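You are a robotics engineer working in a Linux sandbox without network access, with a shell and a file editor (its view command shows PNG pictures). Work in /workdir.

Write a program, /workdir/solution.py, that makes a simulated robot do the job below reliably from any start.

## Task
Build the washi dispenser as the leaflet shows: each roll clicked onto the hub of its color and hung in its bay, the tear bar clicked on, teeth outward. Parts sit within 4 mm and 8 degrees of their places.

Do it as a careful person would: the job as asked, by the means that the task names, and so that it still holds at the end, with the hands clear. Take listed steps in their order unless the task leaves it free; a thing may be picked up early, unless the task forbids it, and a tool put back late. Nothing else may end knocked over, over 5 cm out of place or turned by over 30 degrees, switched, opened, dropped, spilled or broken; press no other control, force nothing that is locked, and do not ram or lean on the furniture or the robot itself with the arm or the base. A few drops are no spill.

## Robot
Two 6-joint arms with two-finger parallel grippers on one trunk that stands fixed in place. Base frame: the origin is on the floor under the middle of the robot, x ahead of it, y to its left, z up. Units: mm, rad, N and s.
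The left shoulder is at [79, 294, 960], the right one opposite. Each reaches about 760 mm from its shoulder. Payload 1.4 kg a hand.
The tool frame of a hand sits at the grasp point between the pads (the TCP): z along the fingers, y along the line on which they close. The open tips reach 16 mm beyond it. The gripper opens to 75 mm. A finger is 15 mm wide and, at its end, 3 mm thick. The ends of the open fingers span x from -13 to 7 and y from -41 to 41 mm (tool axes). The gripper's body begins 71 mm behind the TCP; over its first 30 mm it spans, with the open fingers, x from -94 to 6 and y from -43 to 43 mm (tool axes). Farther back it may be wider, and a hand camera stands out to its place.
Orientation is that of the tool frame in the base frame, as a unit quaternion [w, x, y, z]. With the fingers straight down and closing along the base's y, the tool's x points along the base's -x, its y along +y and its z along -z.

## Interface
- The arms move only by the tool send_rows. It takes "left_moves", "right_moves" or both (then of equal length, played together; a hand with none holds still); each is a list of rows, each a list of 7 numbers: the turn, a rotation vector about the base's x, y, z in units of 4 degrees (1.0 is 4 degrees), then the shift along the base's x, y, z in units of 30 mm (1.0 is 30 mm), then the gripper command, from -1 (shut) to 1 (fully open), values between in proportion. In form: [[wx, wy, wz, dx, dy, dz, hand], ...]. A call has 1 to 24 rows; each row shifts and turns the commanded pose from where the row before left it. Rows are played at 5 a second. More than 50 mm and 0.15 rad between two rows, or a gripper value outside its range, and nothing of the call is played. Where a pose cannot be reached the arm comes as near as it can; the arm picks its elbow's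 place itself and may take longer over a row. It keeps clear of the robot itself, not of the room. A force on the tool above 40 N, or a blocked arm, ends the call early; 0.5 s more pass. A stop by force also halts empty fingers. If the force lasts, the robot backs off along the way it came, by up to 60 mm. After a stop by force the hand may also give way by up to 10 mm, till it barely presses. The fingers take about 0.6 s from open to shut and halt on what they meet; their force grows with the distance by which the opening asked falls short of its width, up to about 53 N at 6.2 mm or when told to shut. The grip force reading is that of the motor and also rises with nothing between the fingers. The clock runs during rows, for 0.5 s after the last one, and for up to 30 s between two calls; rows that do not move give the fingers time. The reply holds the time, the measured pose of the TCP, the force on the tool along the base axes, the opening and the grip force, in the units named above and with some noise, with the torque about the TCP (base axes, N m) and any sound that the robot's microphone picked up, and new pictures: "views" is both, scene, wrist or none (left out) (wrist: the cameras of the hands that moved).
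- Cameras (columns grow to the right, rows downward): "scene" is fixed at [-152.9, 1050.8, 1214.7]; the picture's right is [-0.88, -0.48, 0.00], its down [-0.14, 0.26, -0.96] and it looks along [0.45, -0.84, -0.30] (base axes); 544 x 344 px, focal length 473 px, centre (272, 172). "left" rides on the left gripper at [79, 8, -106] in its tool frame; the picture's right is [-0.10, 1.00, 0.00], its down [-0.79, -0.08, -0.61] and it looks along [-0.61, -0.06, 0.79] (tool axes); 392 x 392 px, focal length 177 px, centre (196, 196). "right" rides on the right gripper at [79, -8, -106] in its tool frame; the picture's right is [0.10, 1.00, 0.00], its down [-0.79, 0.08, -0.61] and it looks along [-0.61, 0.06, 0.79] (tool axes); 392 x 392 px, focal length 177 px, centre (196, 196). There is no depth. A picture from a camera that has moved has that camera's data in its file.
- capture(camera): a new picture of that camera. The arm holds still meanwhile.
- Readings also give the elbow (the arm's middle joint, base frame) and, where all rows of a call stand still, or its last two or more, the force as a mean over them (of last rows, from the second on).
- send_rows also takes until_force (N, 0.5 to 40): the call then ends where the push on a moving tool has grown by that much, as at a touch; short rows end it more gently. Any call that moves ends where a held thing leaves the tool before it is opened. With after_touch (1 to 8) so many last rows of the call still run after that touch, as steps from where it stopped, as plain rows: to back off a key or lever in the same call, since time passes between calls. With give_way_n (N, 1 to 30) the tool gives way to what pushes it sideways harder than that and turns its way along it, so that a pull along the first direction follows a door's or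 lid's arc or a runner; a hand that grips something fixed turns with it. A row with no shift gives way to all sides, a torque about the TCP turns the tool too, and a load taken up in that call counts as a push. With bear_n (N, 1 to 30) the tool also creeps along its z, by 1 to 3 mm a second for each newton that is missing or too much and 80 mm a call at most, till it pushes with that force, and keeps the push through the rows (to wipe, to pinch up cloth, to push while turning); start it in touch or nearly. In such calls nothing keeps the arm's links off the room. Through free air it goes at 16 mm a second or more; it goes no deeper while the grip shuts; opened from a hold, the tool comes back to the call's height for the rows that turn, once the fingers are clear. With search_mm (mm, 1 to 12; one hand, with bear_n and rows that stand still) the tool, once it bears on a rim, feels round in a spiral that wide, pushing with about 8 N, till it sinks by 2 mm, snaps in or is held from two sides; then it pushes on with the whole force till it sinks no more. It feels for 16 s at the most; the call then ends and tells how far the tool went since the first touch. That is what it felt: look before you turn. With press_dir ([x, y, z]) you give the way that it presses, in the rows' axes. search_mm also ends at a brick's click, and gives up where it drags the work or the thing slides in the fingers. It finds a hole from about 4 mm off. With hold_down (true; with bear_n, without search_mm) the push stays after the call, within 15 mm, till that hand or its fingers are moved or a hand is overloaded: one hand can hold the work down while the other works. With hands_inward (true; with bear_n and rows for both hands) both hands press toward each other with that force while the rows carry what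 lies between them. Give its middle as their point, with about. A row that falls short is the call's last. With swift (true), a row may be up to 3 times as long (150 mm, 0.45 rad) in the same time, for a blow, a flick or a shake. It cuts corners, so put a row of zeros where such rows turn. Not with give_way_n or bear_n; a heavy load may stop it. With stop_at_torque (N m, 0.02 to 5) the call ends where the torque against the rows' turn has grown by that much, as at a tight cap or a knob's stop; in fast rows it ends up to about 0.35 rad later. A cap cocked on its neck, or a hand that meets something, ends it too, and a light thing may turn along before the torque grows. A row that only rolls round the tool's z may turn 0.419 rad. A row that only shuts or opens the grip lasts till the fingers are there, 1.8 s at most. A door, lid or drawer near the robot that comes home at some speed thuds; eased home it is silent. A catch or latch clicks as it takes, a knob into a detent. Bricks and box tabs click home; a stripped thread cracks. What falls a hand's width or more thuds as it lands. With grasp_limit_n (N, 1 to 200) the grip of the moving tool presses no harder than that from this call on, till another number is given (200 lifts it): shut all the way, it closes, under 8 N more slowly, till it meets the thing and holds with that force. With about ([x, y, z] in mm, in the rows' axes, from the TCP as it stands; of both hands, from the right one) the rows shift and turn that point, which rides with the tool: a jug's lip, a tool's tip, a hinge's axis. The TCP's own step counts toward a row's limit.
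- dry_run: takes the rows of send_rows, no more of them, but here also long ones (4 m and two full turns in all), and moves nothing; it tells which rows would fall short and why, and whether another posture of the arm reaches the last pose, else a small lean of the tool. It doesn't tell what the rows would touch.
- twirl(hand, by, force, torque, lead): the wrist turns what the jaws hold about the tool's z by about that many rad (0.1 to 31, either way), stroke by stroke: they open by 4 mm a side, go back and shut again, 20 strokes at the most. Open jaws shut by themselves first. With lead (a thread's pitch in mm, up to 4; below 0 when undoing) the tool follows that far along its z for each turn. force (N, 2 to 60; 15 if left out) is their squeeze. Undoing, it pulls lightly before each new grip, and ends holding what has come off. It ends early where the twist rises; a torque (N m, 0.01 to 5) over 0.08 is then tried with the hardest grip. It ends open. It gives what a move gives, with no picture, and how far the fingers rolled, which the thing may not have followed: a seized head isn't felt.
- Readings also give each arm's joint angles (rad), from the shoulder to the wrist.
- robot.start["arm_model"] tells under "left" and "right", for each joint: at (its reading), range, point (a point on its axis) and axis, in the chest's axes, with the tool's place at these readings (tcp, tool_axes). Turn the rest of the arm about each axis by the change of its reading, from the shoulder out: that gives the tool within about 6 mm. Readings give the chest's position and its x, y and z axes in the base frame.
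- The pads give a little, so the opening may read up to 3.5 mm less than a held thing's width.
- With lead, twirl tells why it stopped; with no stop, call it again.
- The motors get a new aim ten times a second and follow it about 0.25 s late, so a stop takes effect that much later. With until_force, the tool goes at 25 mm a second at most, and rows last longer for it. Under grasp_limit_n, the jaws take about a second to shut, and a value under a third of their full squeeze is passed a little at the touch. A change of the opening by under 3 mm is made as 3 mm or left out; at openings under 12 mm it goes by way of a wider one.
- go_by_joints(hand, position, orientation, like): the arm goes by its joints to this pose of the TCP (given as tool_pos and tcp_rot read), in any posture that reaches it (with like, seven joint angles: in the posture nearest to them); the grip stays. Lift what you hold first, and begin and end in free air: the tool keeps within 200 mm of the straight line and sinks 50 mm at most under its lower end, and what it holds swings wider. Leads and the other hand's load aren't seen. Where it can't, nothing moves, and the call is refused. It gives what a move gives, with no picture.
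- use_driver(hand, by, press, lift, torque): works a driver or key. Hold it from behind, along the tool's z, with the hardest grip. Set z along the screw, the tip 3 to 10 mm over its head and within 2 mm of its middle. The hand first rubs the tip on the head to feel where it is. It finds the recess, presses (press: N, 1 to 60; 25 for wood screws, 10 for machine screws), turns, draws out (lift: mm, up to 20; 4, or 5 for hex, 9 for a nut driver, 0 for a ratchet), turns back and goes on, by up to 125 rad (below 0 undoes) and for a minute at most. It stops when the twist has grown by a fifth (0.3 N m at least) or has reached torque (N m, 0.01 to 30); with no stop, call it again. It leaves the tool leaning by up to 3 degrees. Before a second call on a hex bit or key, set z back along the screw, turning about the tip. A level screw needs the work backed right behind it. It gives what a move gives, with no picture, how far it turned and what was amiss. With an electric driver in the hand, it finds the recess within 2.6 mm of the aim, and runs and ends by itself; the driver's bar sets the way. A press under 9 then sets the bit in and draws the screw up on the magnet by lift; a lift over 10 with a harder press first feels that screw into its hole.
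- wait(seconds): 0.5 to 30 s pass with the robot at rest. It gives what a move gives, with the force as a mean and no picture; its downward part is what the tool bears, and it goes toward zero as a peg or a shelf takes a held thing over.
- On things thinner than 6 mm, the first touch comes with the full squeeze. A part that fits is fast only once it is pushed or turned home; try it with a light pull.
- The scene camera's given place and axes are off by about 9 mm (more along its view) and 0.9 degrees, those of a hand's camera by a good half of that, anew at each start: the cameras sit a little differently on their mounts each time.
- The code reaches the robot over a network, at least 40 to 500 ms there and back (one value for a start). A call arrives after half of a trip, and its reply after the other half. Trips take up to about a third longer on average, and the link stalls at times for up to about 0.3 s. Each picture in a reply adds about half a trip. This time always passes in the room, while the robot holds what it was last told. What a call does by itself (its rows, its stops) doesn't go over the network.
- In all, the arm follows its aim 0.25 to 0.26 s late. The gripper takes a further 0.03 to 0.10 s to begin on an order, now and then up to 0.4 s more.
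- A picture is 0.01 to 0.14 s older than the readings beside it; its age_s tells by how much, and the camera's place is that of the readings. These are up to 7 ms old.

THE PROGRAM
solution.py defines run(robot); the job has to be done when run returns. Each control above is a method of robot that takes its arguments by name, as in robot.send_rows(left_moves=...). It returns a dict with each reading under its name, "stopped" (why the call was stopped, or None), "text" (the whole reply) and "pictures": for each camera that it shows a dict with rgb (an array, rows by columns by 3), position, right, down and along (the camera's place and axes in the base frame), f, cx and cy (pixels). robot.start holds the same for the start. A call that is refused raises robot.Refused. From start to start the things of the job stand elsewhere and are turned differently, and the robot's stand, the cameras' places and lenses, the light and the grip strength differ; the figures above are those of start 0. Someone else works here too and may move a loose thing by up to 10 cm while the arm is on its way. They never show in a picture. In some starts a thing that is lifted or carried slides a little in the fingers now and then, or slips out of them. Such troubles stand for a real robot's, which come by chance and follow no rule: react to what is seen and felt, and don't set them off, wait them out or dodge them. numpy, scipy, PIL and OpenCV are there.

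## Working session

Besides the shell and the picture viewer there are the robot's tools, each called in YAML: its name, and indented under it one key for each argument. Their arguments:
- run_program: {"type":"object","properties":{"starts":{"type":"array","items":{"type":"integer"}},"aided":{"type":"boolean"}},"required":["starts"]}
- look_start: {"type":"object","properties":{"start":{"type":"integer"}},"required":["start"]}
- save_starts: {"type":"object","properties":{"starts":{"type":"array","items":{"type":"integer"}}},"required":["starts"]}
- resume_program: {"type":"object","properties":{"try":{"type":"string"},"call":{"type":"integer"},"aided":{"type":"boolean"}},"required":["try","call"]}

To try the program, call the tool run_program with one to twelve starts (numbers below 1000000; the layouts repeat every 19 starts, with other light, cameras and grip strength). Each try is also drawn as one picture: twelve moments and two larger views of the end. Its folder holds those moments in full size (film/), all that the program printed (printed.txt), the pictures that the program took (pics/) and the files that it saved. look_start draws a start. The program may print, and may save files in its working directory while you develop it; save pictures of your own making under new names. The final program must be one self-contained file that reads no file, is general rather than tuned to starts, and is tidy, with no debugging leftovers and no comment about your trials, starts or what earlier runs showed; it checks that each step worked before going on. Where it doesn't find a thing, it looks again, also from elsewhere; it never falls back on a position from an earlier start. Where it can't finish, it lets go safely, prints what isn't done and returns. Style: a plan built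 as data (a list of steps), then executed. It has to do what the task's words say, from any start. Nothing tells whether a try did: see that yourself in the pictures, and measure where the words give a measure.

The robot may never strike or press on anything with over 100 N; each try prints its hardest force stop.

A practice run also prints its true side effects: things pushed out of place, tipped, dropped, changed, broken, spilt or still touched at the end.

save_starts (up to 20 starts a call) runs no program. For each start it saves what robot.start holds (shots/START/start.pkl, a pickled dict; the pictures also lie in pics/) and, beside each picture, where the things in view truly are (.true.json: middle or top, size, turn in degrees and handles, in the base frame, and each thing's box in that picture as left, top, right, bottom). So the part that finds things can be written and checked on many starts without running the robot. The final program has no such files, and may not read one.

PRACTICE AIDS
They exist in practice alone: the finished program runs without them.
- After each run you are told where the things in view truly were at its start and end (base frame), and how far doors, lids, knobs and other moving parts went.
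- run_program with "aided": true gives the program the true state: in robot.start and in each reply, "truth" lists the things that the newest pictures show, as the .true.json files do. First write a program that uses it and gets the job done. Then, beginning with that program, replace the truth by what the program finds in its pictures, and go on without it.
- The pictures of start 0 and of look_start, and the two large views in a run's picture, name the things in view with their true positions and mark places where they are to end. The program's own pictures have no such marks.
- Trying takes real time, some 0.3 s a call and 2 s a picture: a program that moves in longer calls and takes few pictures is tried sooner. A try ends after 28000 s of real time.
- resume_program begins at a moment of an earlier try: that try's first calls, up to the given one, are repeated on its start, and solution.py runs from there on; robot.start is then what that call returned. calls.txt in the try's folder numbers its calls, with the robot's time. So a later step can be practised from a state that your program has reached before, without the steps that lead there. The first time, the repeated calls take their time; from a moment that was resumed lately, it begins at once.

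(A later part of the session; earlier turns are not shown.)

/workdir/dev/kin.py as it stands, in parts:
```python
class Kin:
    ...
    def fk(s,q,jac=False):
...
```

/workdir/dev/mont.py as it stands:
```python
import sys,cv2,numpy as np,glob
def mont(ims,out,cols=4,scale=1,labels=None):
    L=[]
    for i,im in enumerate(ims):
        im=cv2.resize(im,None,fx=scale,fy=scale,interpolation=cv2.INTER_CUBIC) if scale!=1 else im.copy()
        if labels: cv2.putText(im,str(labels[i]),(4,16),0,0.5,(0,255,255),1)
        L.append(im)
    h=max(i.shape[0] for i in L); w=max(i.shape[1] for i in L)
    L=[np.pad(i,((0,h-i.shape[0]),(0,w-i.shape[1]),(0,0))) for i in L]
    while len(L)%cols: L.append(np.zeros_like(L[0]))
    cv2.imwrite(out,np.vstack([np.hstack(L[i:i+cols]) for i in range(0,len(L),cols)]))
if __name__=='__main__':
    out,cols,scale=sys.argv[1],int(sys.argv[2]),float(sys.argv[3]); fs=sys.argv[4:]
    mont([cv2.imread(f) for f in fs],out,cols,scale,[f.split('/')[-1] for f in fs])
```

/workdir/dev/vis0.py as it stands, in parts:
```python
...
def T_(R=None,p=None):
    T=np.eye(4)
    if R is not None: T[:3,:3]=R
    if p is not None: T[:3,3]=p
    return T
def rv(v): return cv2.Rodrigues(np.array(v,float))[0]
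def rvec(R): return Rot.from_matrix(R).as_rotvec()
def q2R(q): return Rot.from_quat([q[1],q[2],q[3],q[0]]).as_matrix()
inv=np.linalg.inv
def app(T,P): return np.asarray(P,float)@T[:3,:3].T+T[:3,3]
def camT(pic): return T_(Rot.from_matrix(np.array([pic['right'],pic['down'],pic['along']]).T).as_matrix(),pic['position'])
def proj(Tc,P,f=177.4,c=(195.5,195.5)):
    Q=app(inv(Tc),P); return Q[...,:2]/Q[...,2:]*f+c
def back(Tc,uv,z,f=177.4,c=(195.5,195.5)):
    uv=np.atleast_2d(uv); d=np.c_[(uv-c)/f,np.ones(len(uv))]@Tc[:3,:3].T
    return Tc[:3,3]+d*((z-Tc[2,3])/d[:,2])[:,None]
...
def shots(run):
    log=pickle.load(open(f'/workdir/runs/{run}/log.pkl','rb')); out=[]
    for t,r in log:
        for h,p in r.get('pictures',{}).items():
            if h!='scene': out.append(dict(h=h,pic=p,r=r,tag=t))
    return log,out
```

View /workdir/tmp/a.png

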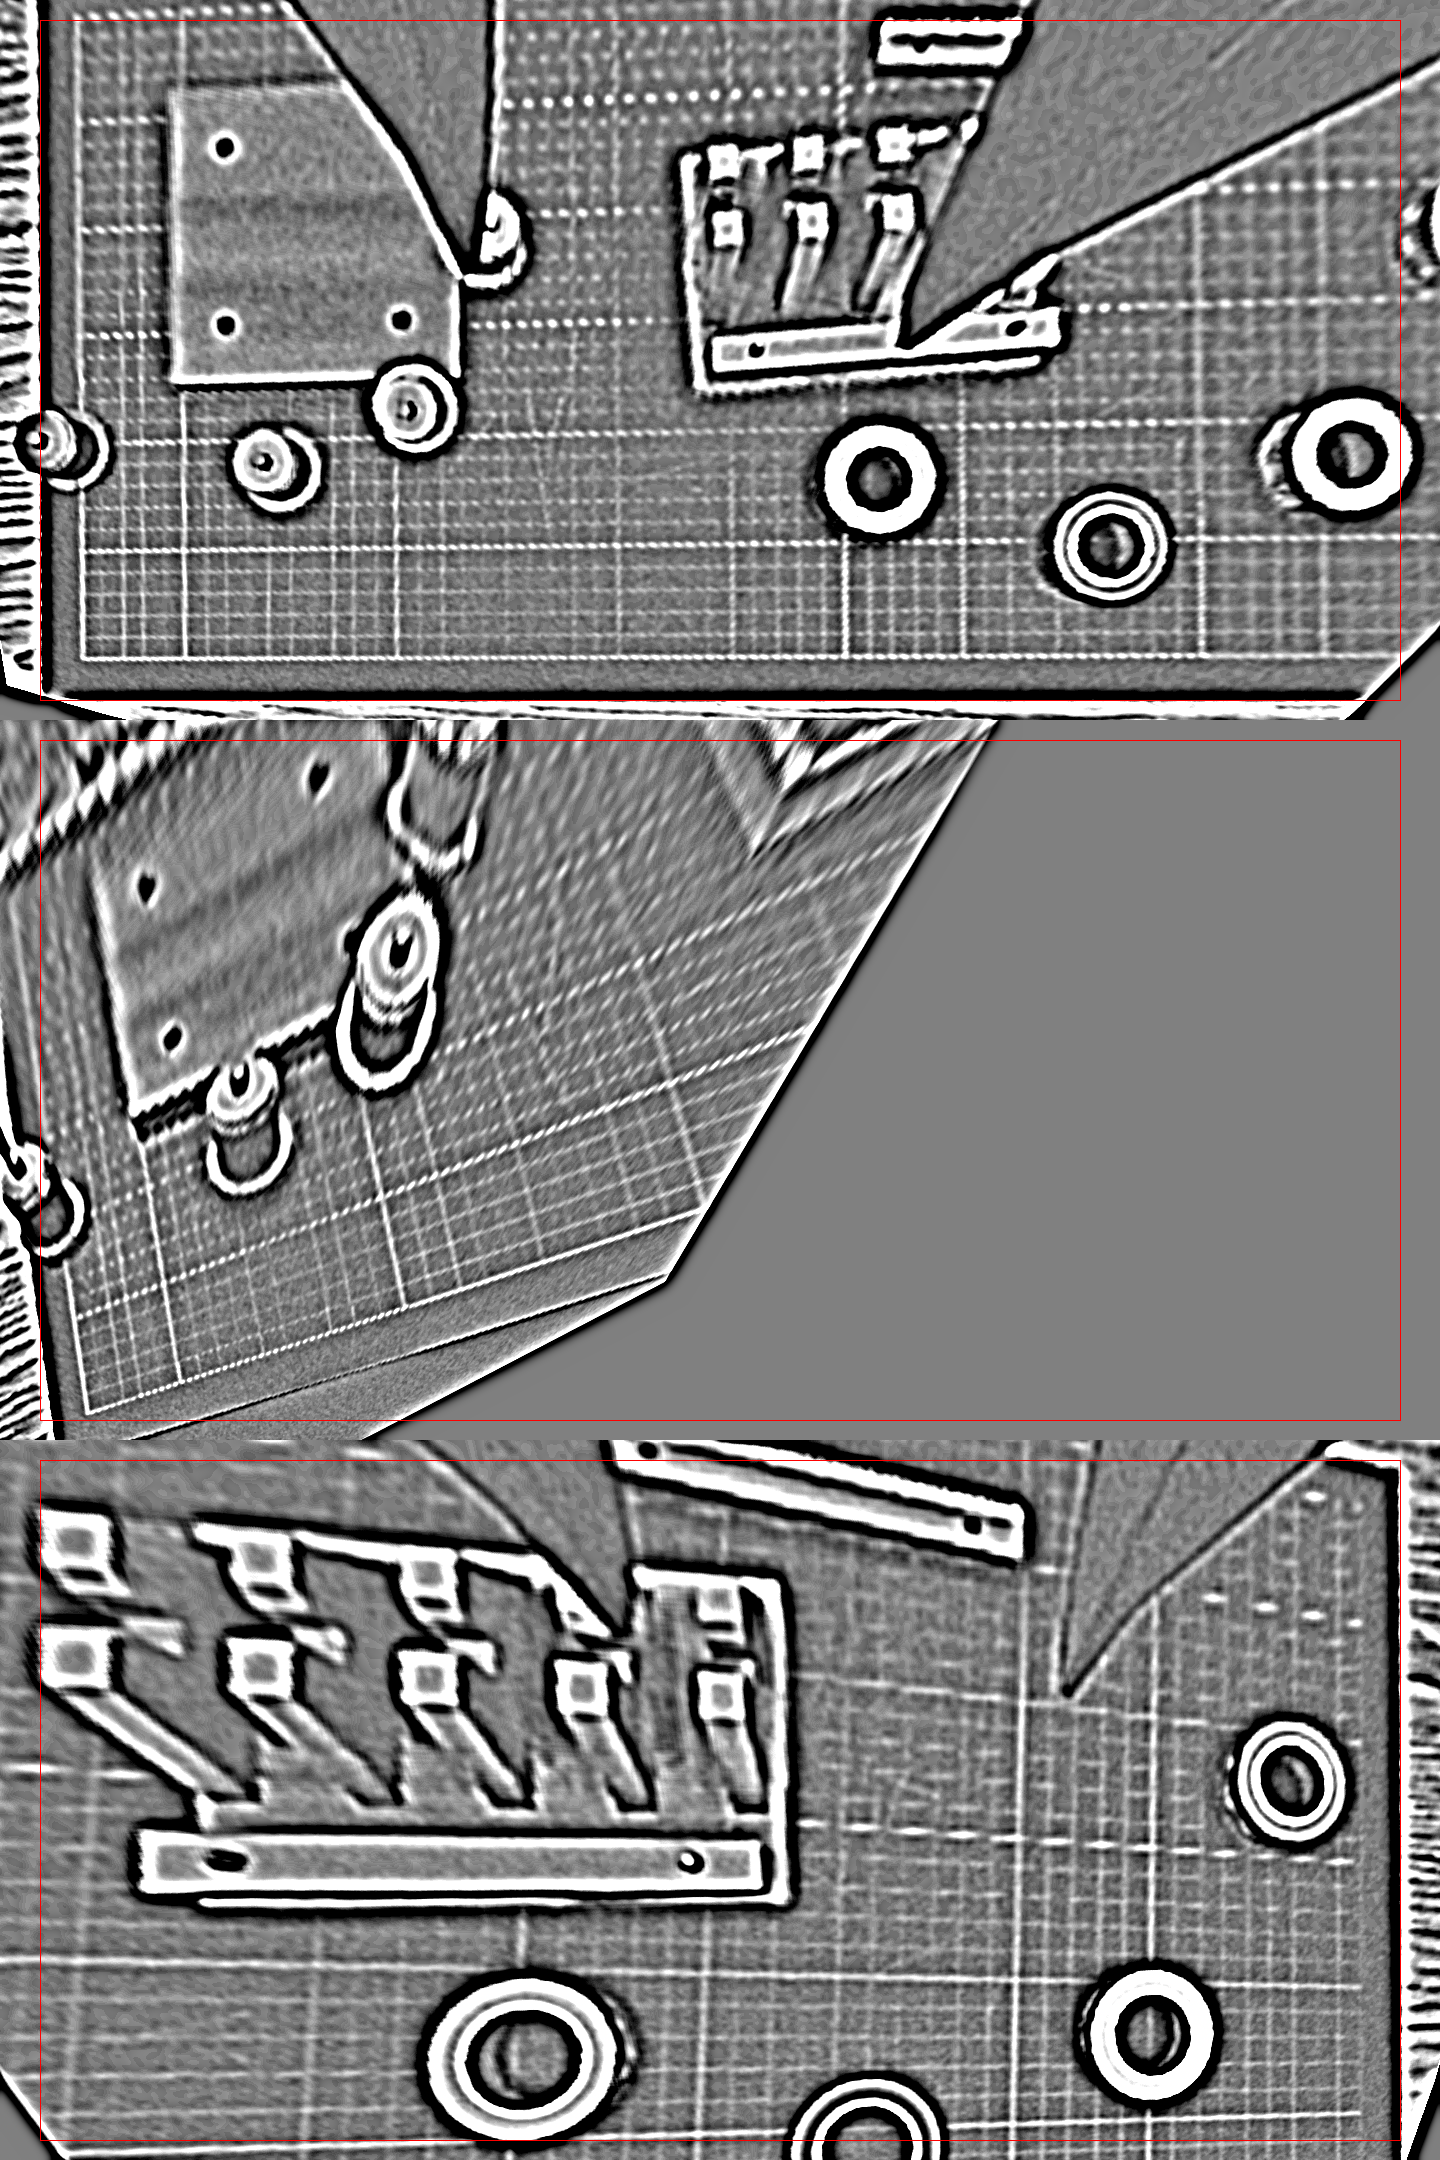

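```bash
cd /workdir; cat > dev/mat0.py <<'EOF'
F=177.4; C=np.array([195.5,195.5])
def bump(T,d): return T_(rv(d[3:6])@T[:3,:3],T[:3,3]+d[:3])
def delta(T,T0): return np.r_[T[:3,3]-T0[:3,3],rvec(T[:3,:3]@T0[:3,:3].T)]
def homog(T,f=F):
    Ti=inv(T); return np.array([[f,0,C[0]],[0,f,C[1]],[0,0,1]])@Ti[:3][:,[0,1,3]]
class MatView:
    def __init__(s,rgb):
        s.a=a=rgb.astype(np.float32); g=cv2.GaussianBlur(a,(0,0),0.7)
        R,G,B=g[...,0],g[...,1],g[...,2]
        s.d=B-R
        s.blue=((B-R)>0.15*(B+R+10))&(G>R*1.15)&(B>G*1.05)
        s.pure=cv2.erode(s.blue.astype(np.uint8),np.ones((5,5))).astype(np.float32)
        L=np.log(a.sum(2)+30)
        m=s.pure; hp=L-cv2.GaussianBlur(L*m,(0,0),2.5)/(cv2.GaussianBlur(m,(0,0),2.5)+1e-4)
        s.hp=np.clip(hp,-0.1,0.15)*m
    def rim(s,T,margin):
        v,u=np.mgrid[:392,:392]
        d=np.dstack([(u-C[0])/F,(v-C[1])/F,np.ones((392,392))])@T[:3,:3].T
        X=T[:3,3]+d*(-T[2,3]/np.minimum(d[...,2],-1e-3))[...,None]
        near=(np.abs(X[...,0])<170+margin)&(np.abs(X[...,1])<340+margin)
        m=cv2.morphologyEx((s.blue&near).astype(np.uint8),cv2.MORPH_OPEN,np.ones((3,3)))
        cs=[c for c in cv2.findContours(m,cv2.RETR_EXTERNAL,cv2.CHAIN_APPROX_NONE)[0] if cv2.contourArea(c)>300]
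        if not cs: return np.zeros((0,2)),np.zeros((0,2))
        P=np.vstack(cs); hull=cv2.convexHull(P); P=P[::2,0].astype(float)
        P=P[np.array([cv2.pointPolygonTest(hull,(x,y),True)<2 for x,y in P])]
        d=cv2.GaussianBlur(s.d,(0,0),1.5); ii=P.astype(int)
        N=-np.c_[cv2.Sobel(d,-1,1,0)[ii[:,1],ii[:,0]],cv2.Sobel(d,-1,0,1)[ii[:,1],ii[:,0]]]; N/=np.linalg.norm(N,axis=1)[:,None]+1e-6
        t=np.arange(-2.5,3.51,0.25); Q=P[:,None]+t[None,:,None]*N[:,None]
        pr=map_coordinates(s.d,[Q[...,1],Q[...,0]],order=1)
        ok=(Q.min((1,2))>1)&(Q.max((1,2))<390)&(pr[:,-1]<-15)
        mid=(pr[:,0]+pr[:,-1])/2
        o=t[0]+0.25*(np.clip((pr-mid[:,None])/4+0.5,0,1).sum(1)-0.5)
        return (P+o[:,None]*N)[ok],N[ok]
    def rim_marks(s,T,P,N):
        X=back(T,P,0); Xn=back(T,P+np.c_[-N[:,1],N[:,0]],0)-X
        ax=(np.abs(Xn[:,0])>np.abs(Xn[:,1])).astype(int)
        c=X[np.arange(len(X)),ax]
        return P,ax,np.sign(c)*np.where(ax==0,170,340.)
    def grid_marks(s,T,period,size):
        k=2; A=np.array([[1/k,0,-160],[0,1/k,-330],[0,0,1]]); H=homog(T)@A; sz=(320*k,660*k)
        fl=cv2.INTER_LINEAR|cv2.WARP_INVERSE_MAP
        I=cv2.warpPerspective(s.hp,H,sz,flags=fl); M=cv2.warpPerspective(s.pure,H,sz,flags=fl)
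        xs=np.arange(sz[0])/k-160; ys=np.arange(sz[1])/k-330
        front=(H[2,0]*np.arange(sz[0])[None]+H[2,1]*np.arange(sz[1])[:,None]+H[2,2])>20
        ok=front&(np.abs(xs)[None]<155)&(np.abs(ys)[:,None]<325); I*=ok; M*=ok
        out=[]; n=size*k
        for ax in (0,1):
            I2,M2,cs,os_=(I,M,xs,ys) if ax==0 else (I.T,M.T,ys,xs)
            lines=(np.arange(-150,151,period) if ax==0 else np.arange(320,-321,-period)).astype(float)
            nb=I2.shape[0]//n
            Mb=M2[:nb*n].reshape(nb,n,-1); w=Mb.sum(1); pr=I2[:nb*n].reshape(nb,n,-1).sum(1)/(w+1e-3)
            mid=(Mb*os_[:nb*n].reshape(nb,n,1)).sum(1)/(w+1e-3)
            pr=gaussian_filter1d(pr,1.2,axis=1)
            half=int(min(period*0.45,9.5)*k); idx=((lines-cs[0])*k).astype(int)[:,None]+np.arange(-half,half+1)
            W=pr[:,idx]; j=np.clip(W.argmax(2),1,2*half-1)
            g=lambda o:np.take_along_axis(W,(j+o)[...,None],2)[...,0]
            a,b,c=g(-1),g(0),g(1)
            good=(b>0.012)&(b>a)&(b>c)&(w[:,idx[:,half]]>n*0.5)
            off=(j-half+0.5*(a-c)/np.minimum(a-2*b+c,-1e-9))/k
            bi,li=np.nonzero(good)
            X=np.zeros((len(bi),3)); X[:,ax]=lines[li]+off[bi,li]; X[:,1-ax]=mid[bi,idx[li,half]]
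            out.append((proj(T,X),np.full(len(bi),ax),lines[li],b[bi,li]))
        return [np.concatenate(x) for x in zip(*out)]
def mark_res(T,P,ax,c,f=F):
    Hi=inv(homog(T,f)); l=Hi[ax]-c[:,None]*Hi[2]
    return (l[:,0]*P[:,0]+l[:,1]*P[:,1]+l[:,2])/np.hypot(l[:,0],l[:,1])
def solve_marks(T,T0,Wp,P,ax,c,sig,scale,iters=3):
    h=np.array([.01,.01,.01,1e-4,1e-4,1e-4])
    for _ in range(iters):
        r=mark_res(T,P,ax,c); J=np.array([(mark_res(bump(T,np.eye(6)[i]*h[i]),P,ax,c)-r)/h[i] for i in range(6)]).T
        w=1/(1+(r/scale)**2)**2/sig**2
        Hs=J.T@(J*w[:,None])+Wp
        T=bump(T,-np.linalg.solve(Hs,J.T@(w*r)+Wp@delta(T,T0)))
    return T,Hs,mark_res(T,P,ax,c)
def locate(rgb,T0,sp=8,sr=0.05,verbose=False):
    V=MatView(rgb); Wp=np.diag([1/sp**2]*3+[1/sr**2]*3); T=T0
    P,N=V.rim(T,70)
    for sc in [40,20,10,5,2]:
        if len(P): T,Hs,r=solve_marks(T,T0,Wp,*V.rim_marks(T,P,N),max(2,sc/2),sc)
    for per,size,sc in [(50,30,6),(50,30,3),(50,30,1.5),(10,20,1),(10,20,0.6)]:
        Pg,ax,c,b=V.grid_marks(T,per,size)
        sig=np.clip(0.02/b,0.3,2)*(1 if per==10 else 2)
        if len(P):
            Pr,ar,cr=V.rim_marks(T,P,N); Pg=np.r_[Pg,Pr]; ax=np.r_[ax,ar]; c=np.r_[c,cr]; sig=np.r_[sig,np.full(len(Pr),2.)]
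        T,Hs,r=solve_marks(T,T0,Wp,Pg,ax,c,sig,sc)
    n=len(b)
    return T,dict(n=n,inl=np.mean(np.abs(r[:n])<0.5) if n else 0,med=np.median(np.abs(r[:n])) if n else 0,rim=np.median(r[n:]*np.sign(c[n:])) if len(P) else 0,sd=np.sqrt(np.diag(inv(Hs)))*[1,1,1,57,57,57],marks=(Pg[:n],ax[:n],c[:n],sig[:n]))
EOF
cat > tmp/t.py <<'EOF'
exec(open('dev/vis0.py').read()); exec(open('dev/mat0.py').read())
import time
M=T_(rv([0,0,np.radians(-1)]),[412,17,748])
res=[]
for run in ['003_start5','004_start5']:
  log,S=shots(run)
  for i,s in enumerate(S):
    T0=inv(M)@camT(s['pic']); t=time.time()
    T,o=locate(s['pic']['rgb'],T0); d=delta(T,T0)
    print(run[:3],i,s['h'][0],d[:3],np.degrees(d[3:]),o['n'],'%.2f %.2f %.2f'%(o['inl'],o['med'],o['rim']),o['sd'],'%.2f'%(time.time()-t))
    res.append((s,T,o))
pickle.dump(res,open('tmp/loc.pkl','wb'))
EOF
python3 tmp/t.py
```

```text
003 0 r [-11.17   4.29  -6.79] [-1.11 -3.01 -2.61] 527 0.93 0.13 -0.38 [0.64 0.54 0.52 0.08 0.12 0.03] 0.13
003 1 l [ 4.63  8.63 -4.89] [ 0.34  0.84 -3.57] 788 0.95 0.13 -0.42 [0.38 0.35 0.24 0.04 0.07 0.02] 0.10
003 2 l [ 5.44  9.07 -5.95] [-0.07  0.67 -3.29] 854 0.95 0.13 -0.47 [0.35 0.3  0.16 0.04 0.06 0.01] 0.09
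003 3 l [ 9.13  6.13 -6.02] [ 1.39 -0.   -3.55] 517 0.91 0.13 -0.46 [0.24 0.26 0.3  0.06 0.07 0.03] 0.09
003 4 l [ 3.22 11.16 -6.4 ] [ 1.43  0.77 -3.4 ] 624 0.90 0.13 -0.27 [0.19 0.2  0.2  0.03 0.06 0.02] 0.09
003 5 l [11.19 -1.25 -5.17] [ 0.75 -0.58 -3.5 ] 467 0.94 0.14 -0.53 [0.29 0.27 0.23 0.06 0.06 0.03] 0.10
003 6 l [10.99  1.08 -6.55] [ 0.47  0.61 -3.46] 569 0.93 0.11 -0.51 [0.43 0.31 0.22 0.06 0.08 0.03] 0.10
003 7 l [ 4.33  8.93 -3.99] [ 1.07  1.02 -3.35] 400 0.92 0.13 -0.25 [0.22 0.3  0.25 0.06 0.08 0.04] 0.10
003 8 l [ 5.29  9.22 -3.3 ] [ 1.76  1.16 -2.91] 326 0.88 0.10 -0.63 [0.21 0.41 0.41 0.06 0.1  0.07] 0.10
003 9 l [ 2.87  7.76 -5.14] [-0.75  0.39 -3.59] 436 0.90 0.17 -0.29 [0.29 0.32 0.22 0.07 0.07 0.03] 0.10
003 10 l [ 2.61  6.75 -4.3 ] [ 1.08  1.12 -3.47] 275 0.93 0.13 -0.16 [0.73 0.66 0.47 0.09 0.16 0.04] 0.09
003 11 l [ 0.28  8.58 -6.92] [ 1.27  0.96 -3.62] 347 0.89 0.16 -0.21 [0.72 0.44 0.44 0.06 0.15 0.04] 0.10
003 12 r [-12.56   4.62  -6.62] [-1.83 -3.26 -2.02] 624 0.93 0.15 -0.50 [0.32 0.24 0.13 0.05 0.07 0.02] 0.11
003 13 r [-9.53  0.02  0.13] [-1.28 -2.47 -2.71] 623 0.95 0.15 -0.33 [0.21 0.15 0.12 0.04 0.05 0.02] 0.11
003 14 r [-9.23  2.69 -5.35] [-0.95 -2.57 -2.67] 307 0.94 0.15 0.18 [0.38 0.47 0.52 0.08 0.12 0.07] 0.10
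003 15 r [-7.23 -1.25  1.05] [-0.65 -2.89 -2.96] 516 0.88 0.14 -0.55 [0.31 0.27 0.19 0.06 0.06 0.02] 0.10
004 0 r [-11.17   4.29  -6.79] [-1.11 -3.01 -2.61] 527 0.93 0.13 -0.38 [0.64 0.54 0.52 0.08 0.12 0.03] 0.11
004 1 l [ 4.63  8.63 -4.89] [ 0.34  0.84 -3.57] 788 0.95 0.13 -0.42 [0.38 0.35 0.24 0.04 0.07 0.02] 0.11
004 2 l [0. 0. 0.] [0. 0. 0.] 0 0.00 0.00 0.00 [8.   8.   8.   2.85 2.85 2.85] 0.09
004 3 l [0. 0. 0.] [0. 0. 0.] 0 0.00 0.00 0.00 [8.   8.   8.   2.85 2.85 2.85] 0.09
004 4 l [0. 0. 0.] [0. 0. 0.] 0 0.00 0.00 0.00 [8.   8.   8.   2.85 2.85 2.85] 0.08
004 5 l [ 6.64  0.   -3.73] [ 3.09  0.56 -1.75] 1 1.00 0.18 0.02 [3.29 8.   5.71 2.   2.07 1.68] 0.09
004 6 l [ 1.11 -0.    0.78] [ 2.23 -0.39 -2.89] 1 0.00 5.00 0.01 [6.31 8.   7.05 2.26 2.2  1.74] 0.10
004 7 l [ 6.72  3.08 -4.67] [ 3.37 -0.28 -2.23] 5 1.00 0.14 0.01 [3.2  4.06 5.09 1.49 2.07 0.94] 0.09
004 8 l [ 8.75  0.27 -4.95] [ 3.07 -0.02 -2.49] 7 0.57 0.17 0.02 [2.97 7.77 4.66 1.16 2.28 0.76] 0.10
004 9 l [ 5.26  9.95 -4.84] [ 1.94  1.1  -3.31] 416 0.88 0.14 -0.27 [0.15 0.17 0.21 0.03 0.07 0.03] 0.09
004 10 l [10.92 -4.67 -3.78] [ 1.09 -0.74 -3.32] 388 0.94 0.15 -0.50 [0.13 0.13 0.12 0.05 0.03 0.03] 0.09
004 11 l [10.41 -2.83 -6.48] [ 0.99  0.48 -3.59] 470 0.93 0.14 -0.21 [0.2  0.17 0.09 0.04 0.04 0.02] 0.10
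004 12 l [ 9.87  3.81 -5.01] [ 1.71  0.17 -3.57] 459 0.92 0.14 -0.28 [0.16 0.14 0.14 0.04 0.05 0.02] 0.10
004 13 l [-4.26 23.03  1.39] [-3.39 -3.19 -6.21] 393 0.36 0.71 -0.07 [0.18 0.32 0.44 0.05 0.11 0.05] 0.10
004 14 l [ 5.96  7.56 -4.18] [ 0.15  0.9  -3.6 ] 426 0.92 0.21 -0.10 [0.2  0.19 0.13 0.05 0.06 0.02] 0.10
004 15 l [10.24  5.82 -4.44] [ 0.9   0.65 -3.5 ] 558 0.92 0.13 -0.32 [0.16 0.16 0.13 0.04 0.05 0.02] 0.10
004 16 l [ 5.49  8.21 -4.76] [-0.03  0.95 -3.46] 332 0.91 0.16 -0.08 [0.27 0.27 0.14 0.05 0.08 0.03] 0.09
004 17 r [-9.21  2.94 -4.74] [-0.59 -2.4  -3.05] 192 0.91 0.12 -0.30 [0.3  0.31 0.3  0.07 0.14 0.05] 0.10
004 18 r [-7.84  3.47 -3.59] [ 0.46 -2.45 -3.11] 97 0.97 0.11 -0.69 [0.43 0.47 0.67 0.21 0.17 0.14] 0.10
004 19 r [-5.64 -3.7   1.85] [-1.26 -1.29 -3.  ] 263 0.86 0.16 -0.27 [0.16 0.11 0.14 0.06 0.06 0.03] 0.09
004 20 r [-10.61   3.26  -3.4 ] [-1.8  -2.15 -2.49] 258 0.91 0.11 -0.25 [0.21 0.24 0.15 0.08 0.07 0.04] 0.09
004 21 r [-8.75  1.85 -2.22] [-0.04 -2.03 -3.2 ] 187 0.92 0.10 -0.27 [0.2  0.25 0.2  0.09 0.09 0.07] 0.10
004 22 r [-6.03 -1.82  1.8 ] [-1.24 -1.79 -2.96] 279 0.90 0.14 -0.43 [0.2  0.19 0.17 0.06 0.05 0.04] 0.10
004 23 r [-3.08 -0.92  4.67] [-1.1  -2.56 -2.7 ] 453 0.90 0.16 -0.40 [0.2  0.15 0.1  0.04 0.05 0.02] 0.10
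004 24 r [-6.83  3.8  -4.74] [ 1.   -2.65 -3.01] 332 0.95 0.18 -0.80 [0.13 0.16 0.2  0.04 0.07 0.04] 0.10
```

```bash
cd /workdir; cat > tmp/t.py <<'EOF'
exec(open('dev/base0.py').read()); exec(open('dev/kin.py').read())
exec(open('dev/vis0.py').read()); exec(open('dev/mat0.py').read())
res=[x for x in pickle.load(open('tmp/loc.pkl','rb')) if x[2]['n']>150 and x[2]['inl']>0.8]
M=T_(rv([0,0,np.radians(-1)]),[412,17,748])
st=pickle.load(open('shots/5/start.pkl','rb'))
for h in ['left','right']:
    Rs=[x for x in res if x[0]['h']==h]
    def f(x):
        out=[]
        for i,(s,T,o) in enumerate(Rs):
            P,ax,c,sig=o['marks']; d=(P-C-x[1:3]); P2=C+d*(1+x[3]*(d**2).sum(1)[:,None]/F**2)
            out.append(mark_res(bump(T,x[4+6*i:10+6*i]*[1,1,1,.01,.01,.01]),P2,ax,c,F+x[0])/sig)
        return np.concatenate(out)
    r=least_squares(f,np.zeros(4+6*len(Rs)),loss='cauchy',f_scale=0.3); print(h,'df,dc,k1',np.round(r.x[:4],4))
    K=Kin(st,h)
    Q=[np.array(s['r'][h+'_joint angles'])[K.J] for s,T,o in Rs]
    def tool(s): return T_(q2R(s['r'][h+'_tcp_rot']),s['r'][h+'_tool_pos'])
    print('nominal cam in tool',(inv(tool(Rs[0][0]))@camT(Rs[0][0]['pic']))[:3])
    def grav(q):
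        p,R,J,P=K.fk(q,True); A=J[3:].T
        ms=[((P[1]+P[2])/2,1.2,2),((P[2]+P[3])/2,1.0,3),(P[4],0.4,4),(P[5],0.4,5),(p+R@[-40,0,-90],0.7,6)]
        return np.array([sum(A[i]@np.cross(c-P[i],[0,0,-9.81e-3*m]) for c,m,n in ms if i<n) for i in range(6)])
    for name,sg in [('offsets',1e-4),('+grav',0.02)]:
        def g(x,show=False):
            out=[]
            for (s,T,o),q in zip(Rs,Q):
                A=T_(*K.fk(q)[::-1]); B=T_(*K.fk(q+x[:6]+x[18:24]*grav(q))[::-1])
                Tc=inv(bump(M,x[12:18]))@B@inv(A)@camT(s['pic'])@T_(rv(x[9:12]),x[6:9])
                d=delta(T,Tc); out.append(d/[1,1,1,.005,.005,.005])
                if show: print('   ',d[:3],np.degrees(d[3:]))
            return np.r_[np.concatenate(out),x[:6]/0.04,x[6:9]/4,x[9:12]/0.01,x[12:18]/[.3,.3,.1,1e-4,1e-4,.005],x[18:24]/sg]
        r=least_squares(g,np.zeros(24),x_scale='jac'); x=r.x
        print(name,'cost',r.cost,'off',np.degrees(x[:6]),'mount',x[6:9],np.degrees(x[9:12]),'grav deg/Nm',np.degrees(x[18:24]))
    g(x,True)
EOF
python3 tmp/t.py
```

```text
left df,dc,k1 [-0.14  0.17  0.59 -0.  ]
nominal cam in tool [[  -0.1    -0.79   -0.61   80.23]
 [   1.     -0.08   -0.06    7.44]
 [  -0.     -0.61    0.79 -106.65]]
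offsets cost 31.22724509817206 off [ 0.03  0.58 -0.57  0.53  0.07 -3.02] mount [ 2.26 -1.64  4.85] [ 0.49 -0.11  0.04] grav deg/Nm [-0. -0.  0.  0.  0. -0.]
+grav cost 24.22794603753622 off [ 0.01  0.42 -1.63  0.62  0.14 -3.04] mount [ 2.01 -2.56  5.69] [ 0.5  -0.19 -0.01] grav deg/Nm [-0.    0.01  0.17  0.47  0.15 -0.01]
    [ 0.18 -0.22 -0.03] [0.12 0.08 0.  ]
    [ 0.86  0.69 -0.31] [ 0.14 -0.12  0.24]
    [ 0.22  0.36 -1.34] [ 0.01 -0.15 -0.13]
    [ 0.49  1.87 -1.01] [0.01 0.   0.03]
    [ 0.02  0.08 -0.14] [-0.01 -0.06 -0.06]
    [ 0.16 -0.12 -1.05] [-0.15 -0.22  0.08]
    [ 0.02 -0.85  0.08] [0.01 0.01 0.08]
    [ 1.05 -1.22 -0.01] [-0.1  -0.08  0.15]
    [ 0.2  -1.45  0.26] [-0.16 -0.12 -0.05]
    [-0.44 -1.87  1.34] [-0.02 -0.03 -0.05]
    [-1.55 -0.14 -0.52] [-0.07 -0.06 -0.2 ]
    [ 0.18 -0.22 -0.03] [0.12 0.08 0.  ]
    [ 0.52  0.88 -0.17] [ 0.13  0.09 -0.03]
    [0.62 0.24 0.7 ] [ 0.12  0.06 -0.03]
    [ 1.08 -0.15 -0.15] [ 0.12  0.16 -0.01]
    [ 0.4   0.42 -0.2 ] [ 0.09  0.   -0.19]
    [-0.29 -1.1   1.  ] [ 0.06  0.1  -0.02]
    [ 0.12  0.09 -0.01] [-0.05  0.02  0.02]
    [0.58 0.05 1.21] [-0.11  0.07  0.12]
right df,dc,k1 [-0.54 -0.26 -0.34 -0.  ]
nominal cam in tool [[   0.1    -0.79   -0.61   78.93]
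 [   1.      0.08    0.06   -7.42]
 [   0.     -0.61    0.79 -106.57]]
offsets cost 50.287285542532764 off [ 1.01 -1.08  1.53 -2.25  2.41  2.3 ] mount [-3.65 -4.25 -2.68] [-0.12 -0.13  0.28] grav deg/Nm [-0.    0.01  0.    0.    0.    0.  ]
+grav cost 39.11530116152403 off [ 0.98 -1.92  0.36 -2.23  2.3   2.27] mount [-3.67 -4.76 -1.85] [-0.13 -0.22  0.21] grav deg/Nm [ 0.    0.08  0.25  0.47  0.98 -0.  ]
    [-0.08  0.87  0.49] [-0.05  0.   -0.03]
    [-2.97  0.09 -1.68] [ 0.07 -0.44  0.04]
    [-0.59  0.87 -0.39] [-0.06 -0.15  0.06]
    [ 1.28 -1.03  1.98] [0.1  0.43 0.17]
    [-1.28  0.79  0.  ] [-0.24 -0.3  -0.22]
    [-0.08  0.87  0.49] [-0.05  0.   -0.03]
    [-0.97 -0.77 -0.58] [ 0.2  -0.39  0.01]
    [ 0.87 -1.56  0.12] [ 0.24 -0.21 -0.08]
    [-0.45 -0.89 -0.17] [ 0.31 -0.    0.08]
    [ 0.54 -2.19  0.64] [0.36 0.14 0.15]
    [-0.48  0.48  0.42] [-0.15 -0.19 -0.03]
    [-1.7  -0.11 -0.37] [-0.15 -0.1  -0.18]
    [ 0.42 -0.45 -0.18] [-0.08 -0.    0.01]
```

```bash
cd /workdir; cat > dev/shape0.py <<'EOF'
from scipy.spatial import ConvexHull
def prism(poly,x0,x1): return np.array([(x,y,z) for x in (x0,x1) for y,z in poly],float)
def box(x0,x1,y0,y1,z0,z1): return prism([(y0,z0),(y1,z0),(y1,z1),(y0,z1)],x0,x1)
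def prism_edges(poly,x0,x1):
    E=[]
    for i,(a,b) in enumerate(zip(poly,poly[1:]+poly[:1])):
        E+=[((x0,*a),(x0,*b)),((x1,*a),(x1,*b)),((x0,*a),(x1,*a))]
    return E
def rect(y0,y1,z0,z1): return [(y0,z0),(y1,z0),(y1,z1),(y0,z1)]
def planes(V):
    e=ConvexHull(V).equations; _,i=np.unique(np.round(e,3),axis=0,return_index=True); return e[i]
def hidden(P,eye,solids,eps=0.4):
    D=eye-P; D/=np.linalg.norm(D,axis=1)[:,None]; out=np.zeros(len(P),bool)
    for e in solids:
        a=P@e[:,:3].T+e[:,3]+eps; b=D@e[:,:3].T
        t=-a/np.where(np.abs(b)<1e-9,1e-9,b)
        lo=np.where(b<0,t,0).max(1).clip(0); hi=np.where(b>=0,t,1e9).min(1)
        out|=lo<hi
    return out
def sample(E,n=None,step=3):
    E=np.array(E,float); L=np.linalg.norm(E[:,1]-E[:,0],axis=1)
    if n is None: n=np.maximum(1,(L/step).astype(int))
    P=[];D=[]
    for e,k,l in zip(E,n,L):
        t=(np.arange(k)+1)/(k+1); P.append(e[0]+t[:,None]*(e[1]-e[0])); D.append(np.tile((e[1]-e[0])/l,(k,1)))
    return np.vstack(P),np.vstack(D),n
def lin(rgb): return (rgb.astype(np.float32)/255)**2.2
def find_edges(img,uv,N,rng):
    t=np.arange(-rng-1,rng+1.01,0.5); Tn=np.c_[-N[:,1],N[:,0]]
    pr=0
    for o in (-1,0,1):
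        Q=(uv[:,None]+t[None,:,None]*N[:,None]+o*Tn[:,None]).astype(np.float32)
        pr=pr+cv2.remap(img,Q[...,0],Q[...,1],cv2.INTER_CUBIC)/3
    d=(pr[:,2:]-pr[:,:-2]); ref=pr.mean(1)[:,None]+0.02
    g=np.linalg.norm(d/np.sqrt(ref),axis=2); t=t[1:-1]
    pk=(g[:,1:-1]>=g[:,:-2])&(g[:,1:-1]>g[:,2:])
    j=(g[:,1:-1]*pk*np.exp(-0.5*(t[1:-1]/rng)**2)).argmax(1)+1; i=np.arange(len(j))
    a,b,c=g[i,j-1],g[i,j],g[i,j+1]
    return t[j]+0.25*(a-c)/np.minimum(a-2*b+c,-1e-9),b*pk[i,j-1]
def overlay(rgb,uv,box,z=5,col=(0,255,255),gam=0.75):
    x0,y0,x1,y1=box; im=(255*(rgb[y0:y1,x0:x1,::-1]/255.)**gam).astype(np.uint8)
    im=cv2.resize(im,None,fx=z,fy=z,interpolation=cv2.INTER_CUBIC)
    for u,v in uv: cv2.circle(im,(int(((u-x0+.5)*z-.5)*16),int(((v-y0+.5)*z-.5)*16)),16,col,-1,cv2.LINE_AA,4)
    return im
def fit_shape(build,par,free,views,pose,ranges=(4,3,2,2,1.5,1.5),camfree=0.3,posefree=(0,1,5)):
    par=dict(par); pose=pose.copy(); cams=[v[1].copy() for v in views]; imgs=[lin(v[0]) for v in views]
    for rng in ranges:
        obs=[]
        for img,Tc,v in zip(imgs,cams,views):
            eye=app(inv(pose),Tc[:3,3]); P,D,S,key=build(par,eye,None)
            uv=proj(Tc,app(pose,P)); t=proj(Tc,app(pose,P+D*.1))-uv; ln=np.linalg.norm(t,axis=1); t/=ln[:,None]+1e-9; N=np.c_[-t[:,1],t[:,0]]
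            ok=~hidden(P,eye,S)&(uv.min(1)>6)&(uv.max(1)<385)&(app(inv(Tc)@pose,P)[:,2]>15)
            dark=cv2.dilate((v[0].max(2)<45).astype(np.uint8),np.ones((5,5))); dark[:165]=0
            ii=uv.clip(0,391).astype(int); ok&=dark[ii[:,1],ii[:,0]]==0
            o,g=find_edges(img,uv[ok],N[ok],rng); k=np.nonzero(ok)[0][g>0.02]; o=o[g>0.02]; g=g[g>0.02]
            obs.append((k,uv[k]+o[:,None]*N[k],N[k],np.sqrt(np.minimum(g/0.08,1)),key,eye))
        nf=len(free); npz=len(posefree)
        def unpack(x):
            p=dict(par); p.update({k:par[k]+x[i] for i,k in enumerate(free)}); d=np.zeros(6); d[list(posefree)]=x[nf:nf+npz]
            return p,bump(pose,d*[1,1,1,.01,.01,.01]),[bump(c,x[nf+npz+6*i:nf+npz+6+6*i]*[1,1,1,.003,.003,.003]) for i,c in enumerate(cams)]
        def f(x):
            p,po,cs=unpack(x); out=[]
            for (k,q,N,w,key,eye),c,v in zip(obs,cs,views):
                P=build(p,eye,key)[0]; out.append(w*((proj(c,app(po,P[k]))-q)*N).sum(1))
                out.append(delta(c,v[1])/[1,1,1,.003,.003,.003]/camfree*0.3)
            return np.r_[np.concatenate(out),x[:nf]*0.1]
        r=least_squares(f,np.zeros(nf+npz+6*len(views)),loss='cauchy',f_scale=rng/4,max_nfev=6)
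        par,pose,cams=unpack(r.x)
    print('median',np.median(np.abs(r.fun)),{k:round(float(par[k]),2) for k in free},pose[:3,3],np.degrees(rvec(pose[:3,:3])))
    return par,pose,cams
def draw(build,par,pose,views,cams,out,cols=2,size=780):
    ims=[]
    for v,Tc in zip(views,cams):
        eye=app(inv(pose),Tc[:3,3]); P,D,S,key=build(par,eye,None)
        P=P[~hidden(P,eye,S)&(app(inv(Tc)@pose,P)[:,2]>15)]; uv=proj(Tc,app(pose,P)); uv=uv[(uv.min(1)>0)&(uv.max(1)<392)]
        lo=(uv.min(0)-8).clip(0).astype(int); hi=(uv.max(0)+8).clip(0,392).astype(int)
        ims.append(overlay(v[0],uv,(*lo,*hi),size/max(hi-lo)))
    mont(ims,out,cols)
def stand_build(p,eye,key):
    g=type('P',(),p); c=g.yc
    prof=[(c-g.wf,g.hb),(c+g.wb,g.hb),(c+g.wb,g.hs),(c+g.wt,g.H),(c+g.fl,g.H),(c+g.sl,g.hf),(c+g.sl,g.h0),(c-g.sl,g.h0),(c-g.sl,g.hf),(c-g.fl,g.H),(c-g.wt,g.H),(c-g.wf,g.hs)]
    E=prism_edges(rect(-g.W,g.W,0,g.hb),-g.L,g.L)+prism_edges(rect(g.r0,g.r1,g.hb,g.hr),-g.rl,g.rl)
    S=[box(-g.L,g.L,-g.W,g.W,0,g.hb),box(-g.rl,g.rl,g.r0,g.r1,0,g.hr)]
    for i in range(-2,3):
        x0,x1=i*g.pitch-g.t/2,i*g.pitch+g.t/2; E+=prism_edges(prof,x0,x1)
        if key is None: S+=[prism([(c+g.sl,g.hb)]+prof[1:6],x0,x1),prism([(c-g.sl,g.hb)]+prof[8:]+prof[:1],x0,x1),box(x0,x1,c-g.sl-2,c+g.sl+2,0,g.h0)]
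    P,D,n=sample(E,key)
    return P,D,[planes(s) for s in S] if key is None else None,n
EOF
cat > tmp/t.py <<'EOF'
exec(open('dev/vis0.py').read()); exec(open('dev/mat0.py').read()); exec(open('dev/shape0.py').read())
res=pickle.load(open('tmp/loc.pkl','rb'))[16:]
views=[(res[i][0]['pic']['rgb'],res[i][1]) for i in [9,11,12,17,22,23,19,24]]
par=dict(L=71,W=50,hb=10,r0=-47,r1=-33,hr=28,rl=67,pitch=31,t=10,yc=10,wf=34,wb=34,hs=16,wt=18,H=52,fl=7,sl=3.5,hf=46,h0=38)
M=T_(rv([0,0,np.radians(-1)]),[412,17,748])
pose=inv(M)@T_(rv([0,0,np.radians(-88)]),[445,-66,748])
par,pose,cams=fit_shape(stand_build,par,list(par),views,pose,ranges=(5,4,4,3,3,2,2,1.5))
pickle.dump((par,pose,cams),open('tmp/stand.pkl','wb'))
draw(stand_build,par,pose,[views[i] for i in (0,3,4,5)],[cams[i] for i in (0,3,4,5)],'tmp/a.png')
EOF
time python3 tmp/t.py
```

```text
median 0.16164603910347147 {'L': 71.45, 'W': 49.69, 'hb': 11.1, 'r0': -49.8, 'r1': -36.25, 'hr': 28.96, 'rl': 67.37, 'pitch': 31.26, 't': 9.82, 'yc': 9.57, 'wf': 33.84, 'wb': 34.03, 'hs': 12.18, 'wt': 18.2, 'H': 49.51, 'fl': 7.06, 'sl': 3.93, 'hf': 44.51, 'h0': 33.67} [ 35.04 -82.41   0.  ] [  0.     0.   -87.47]
real	1m15.986s
user	1m19.976s
sys	0m0.229s
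```

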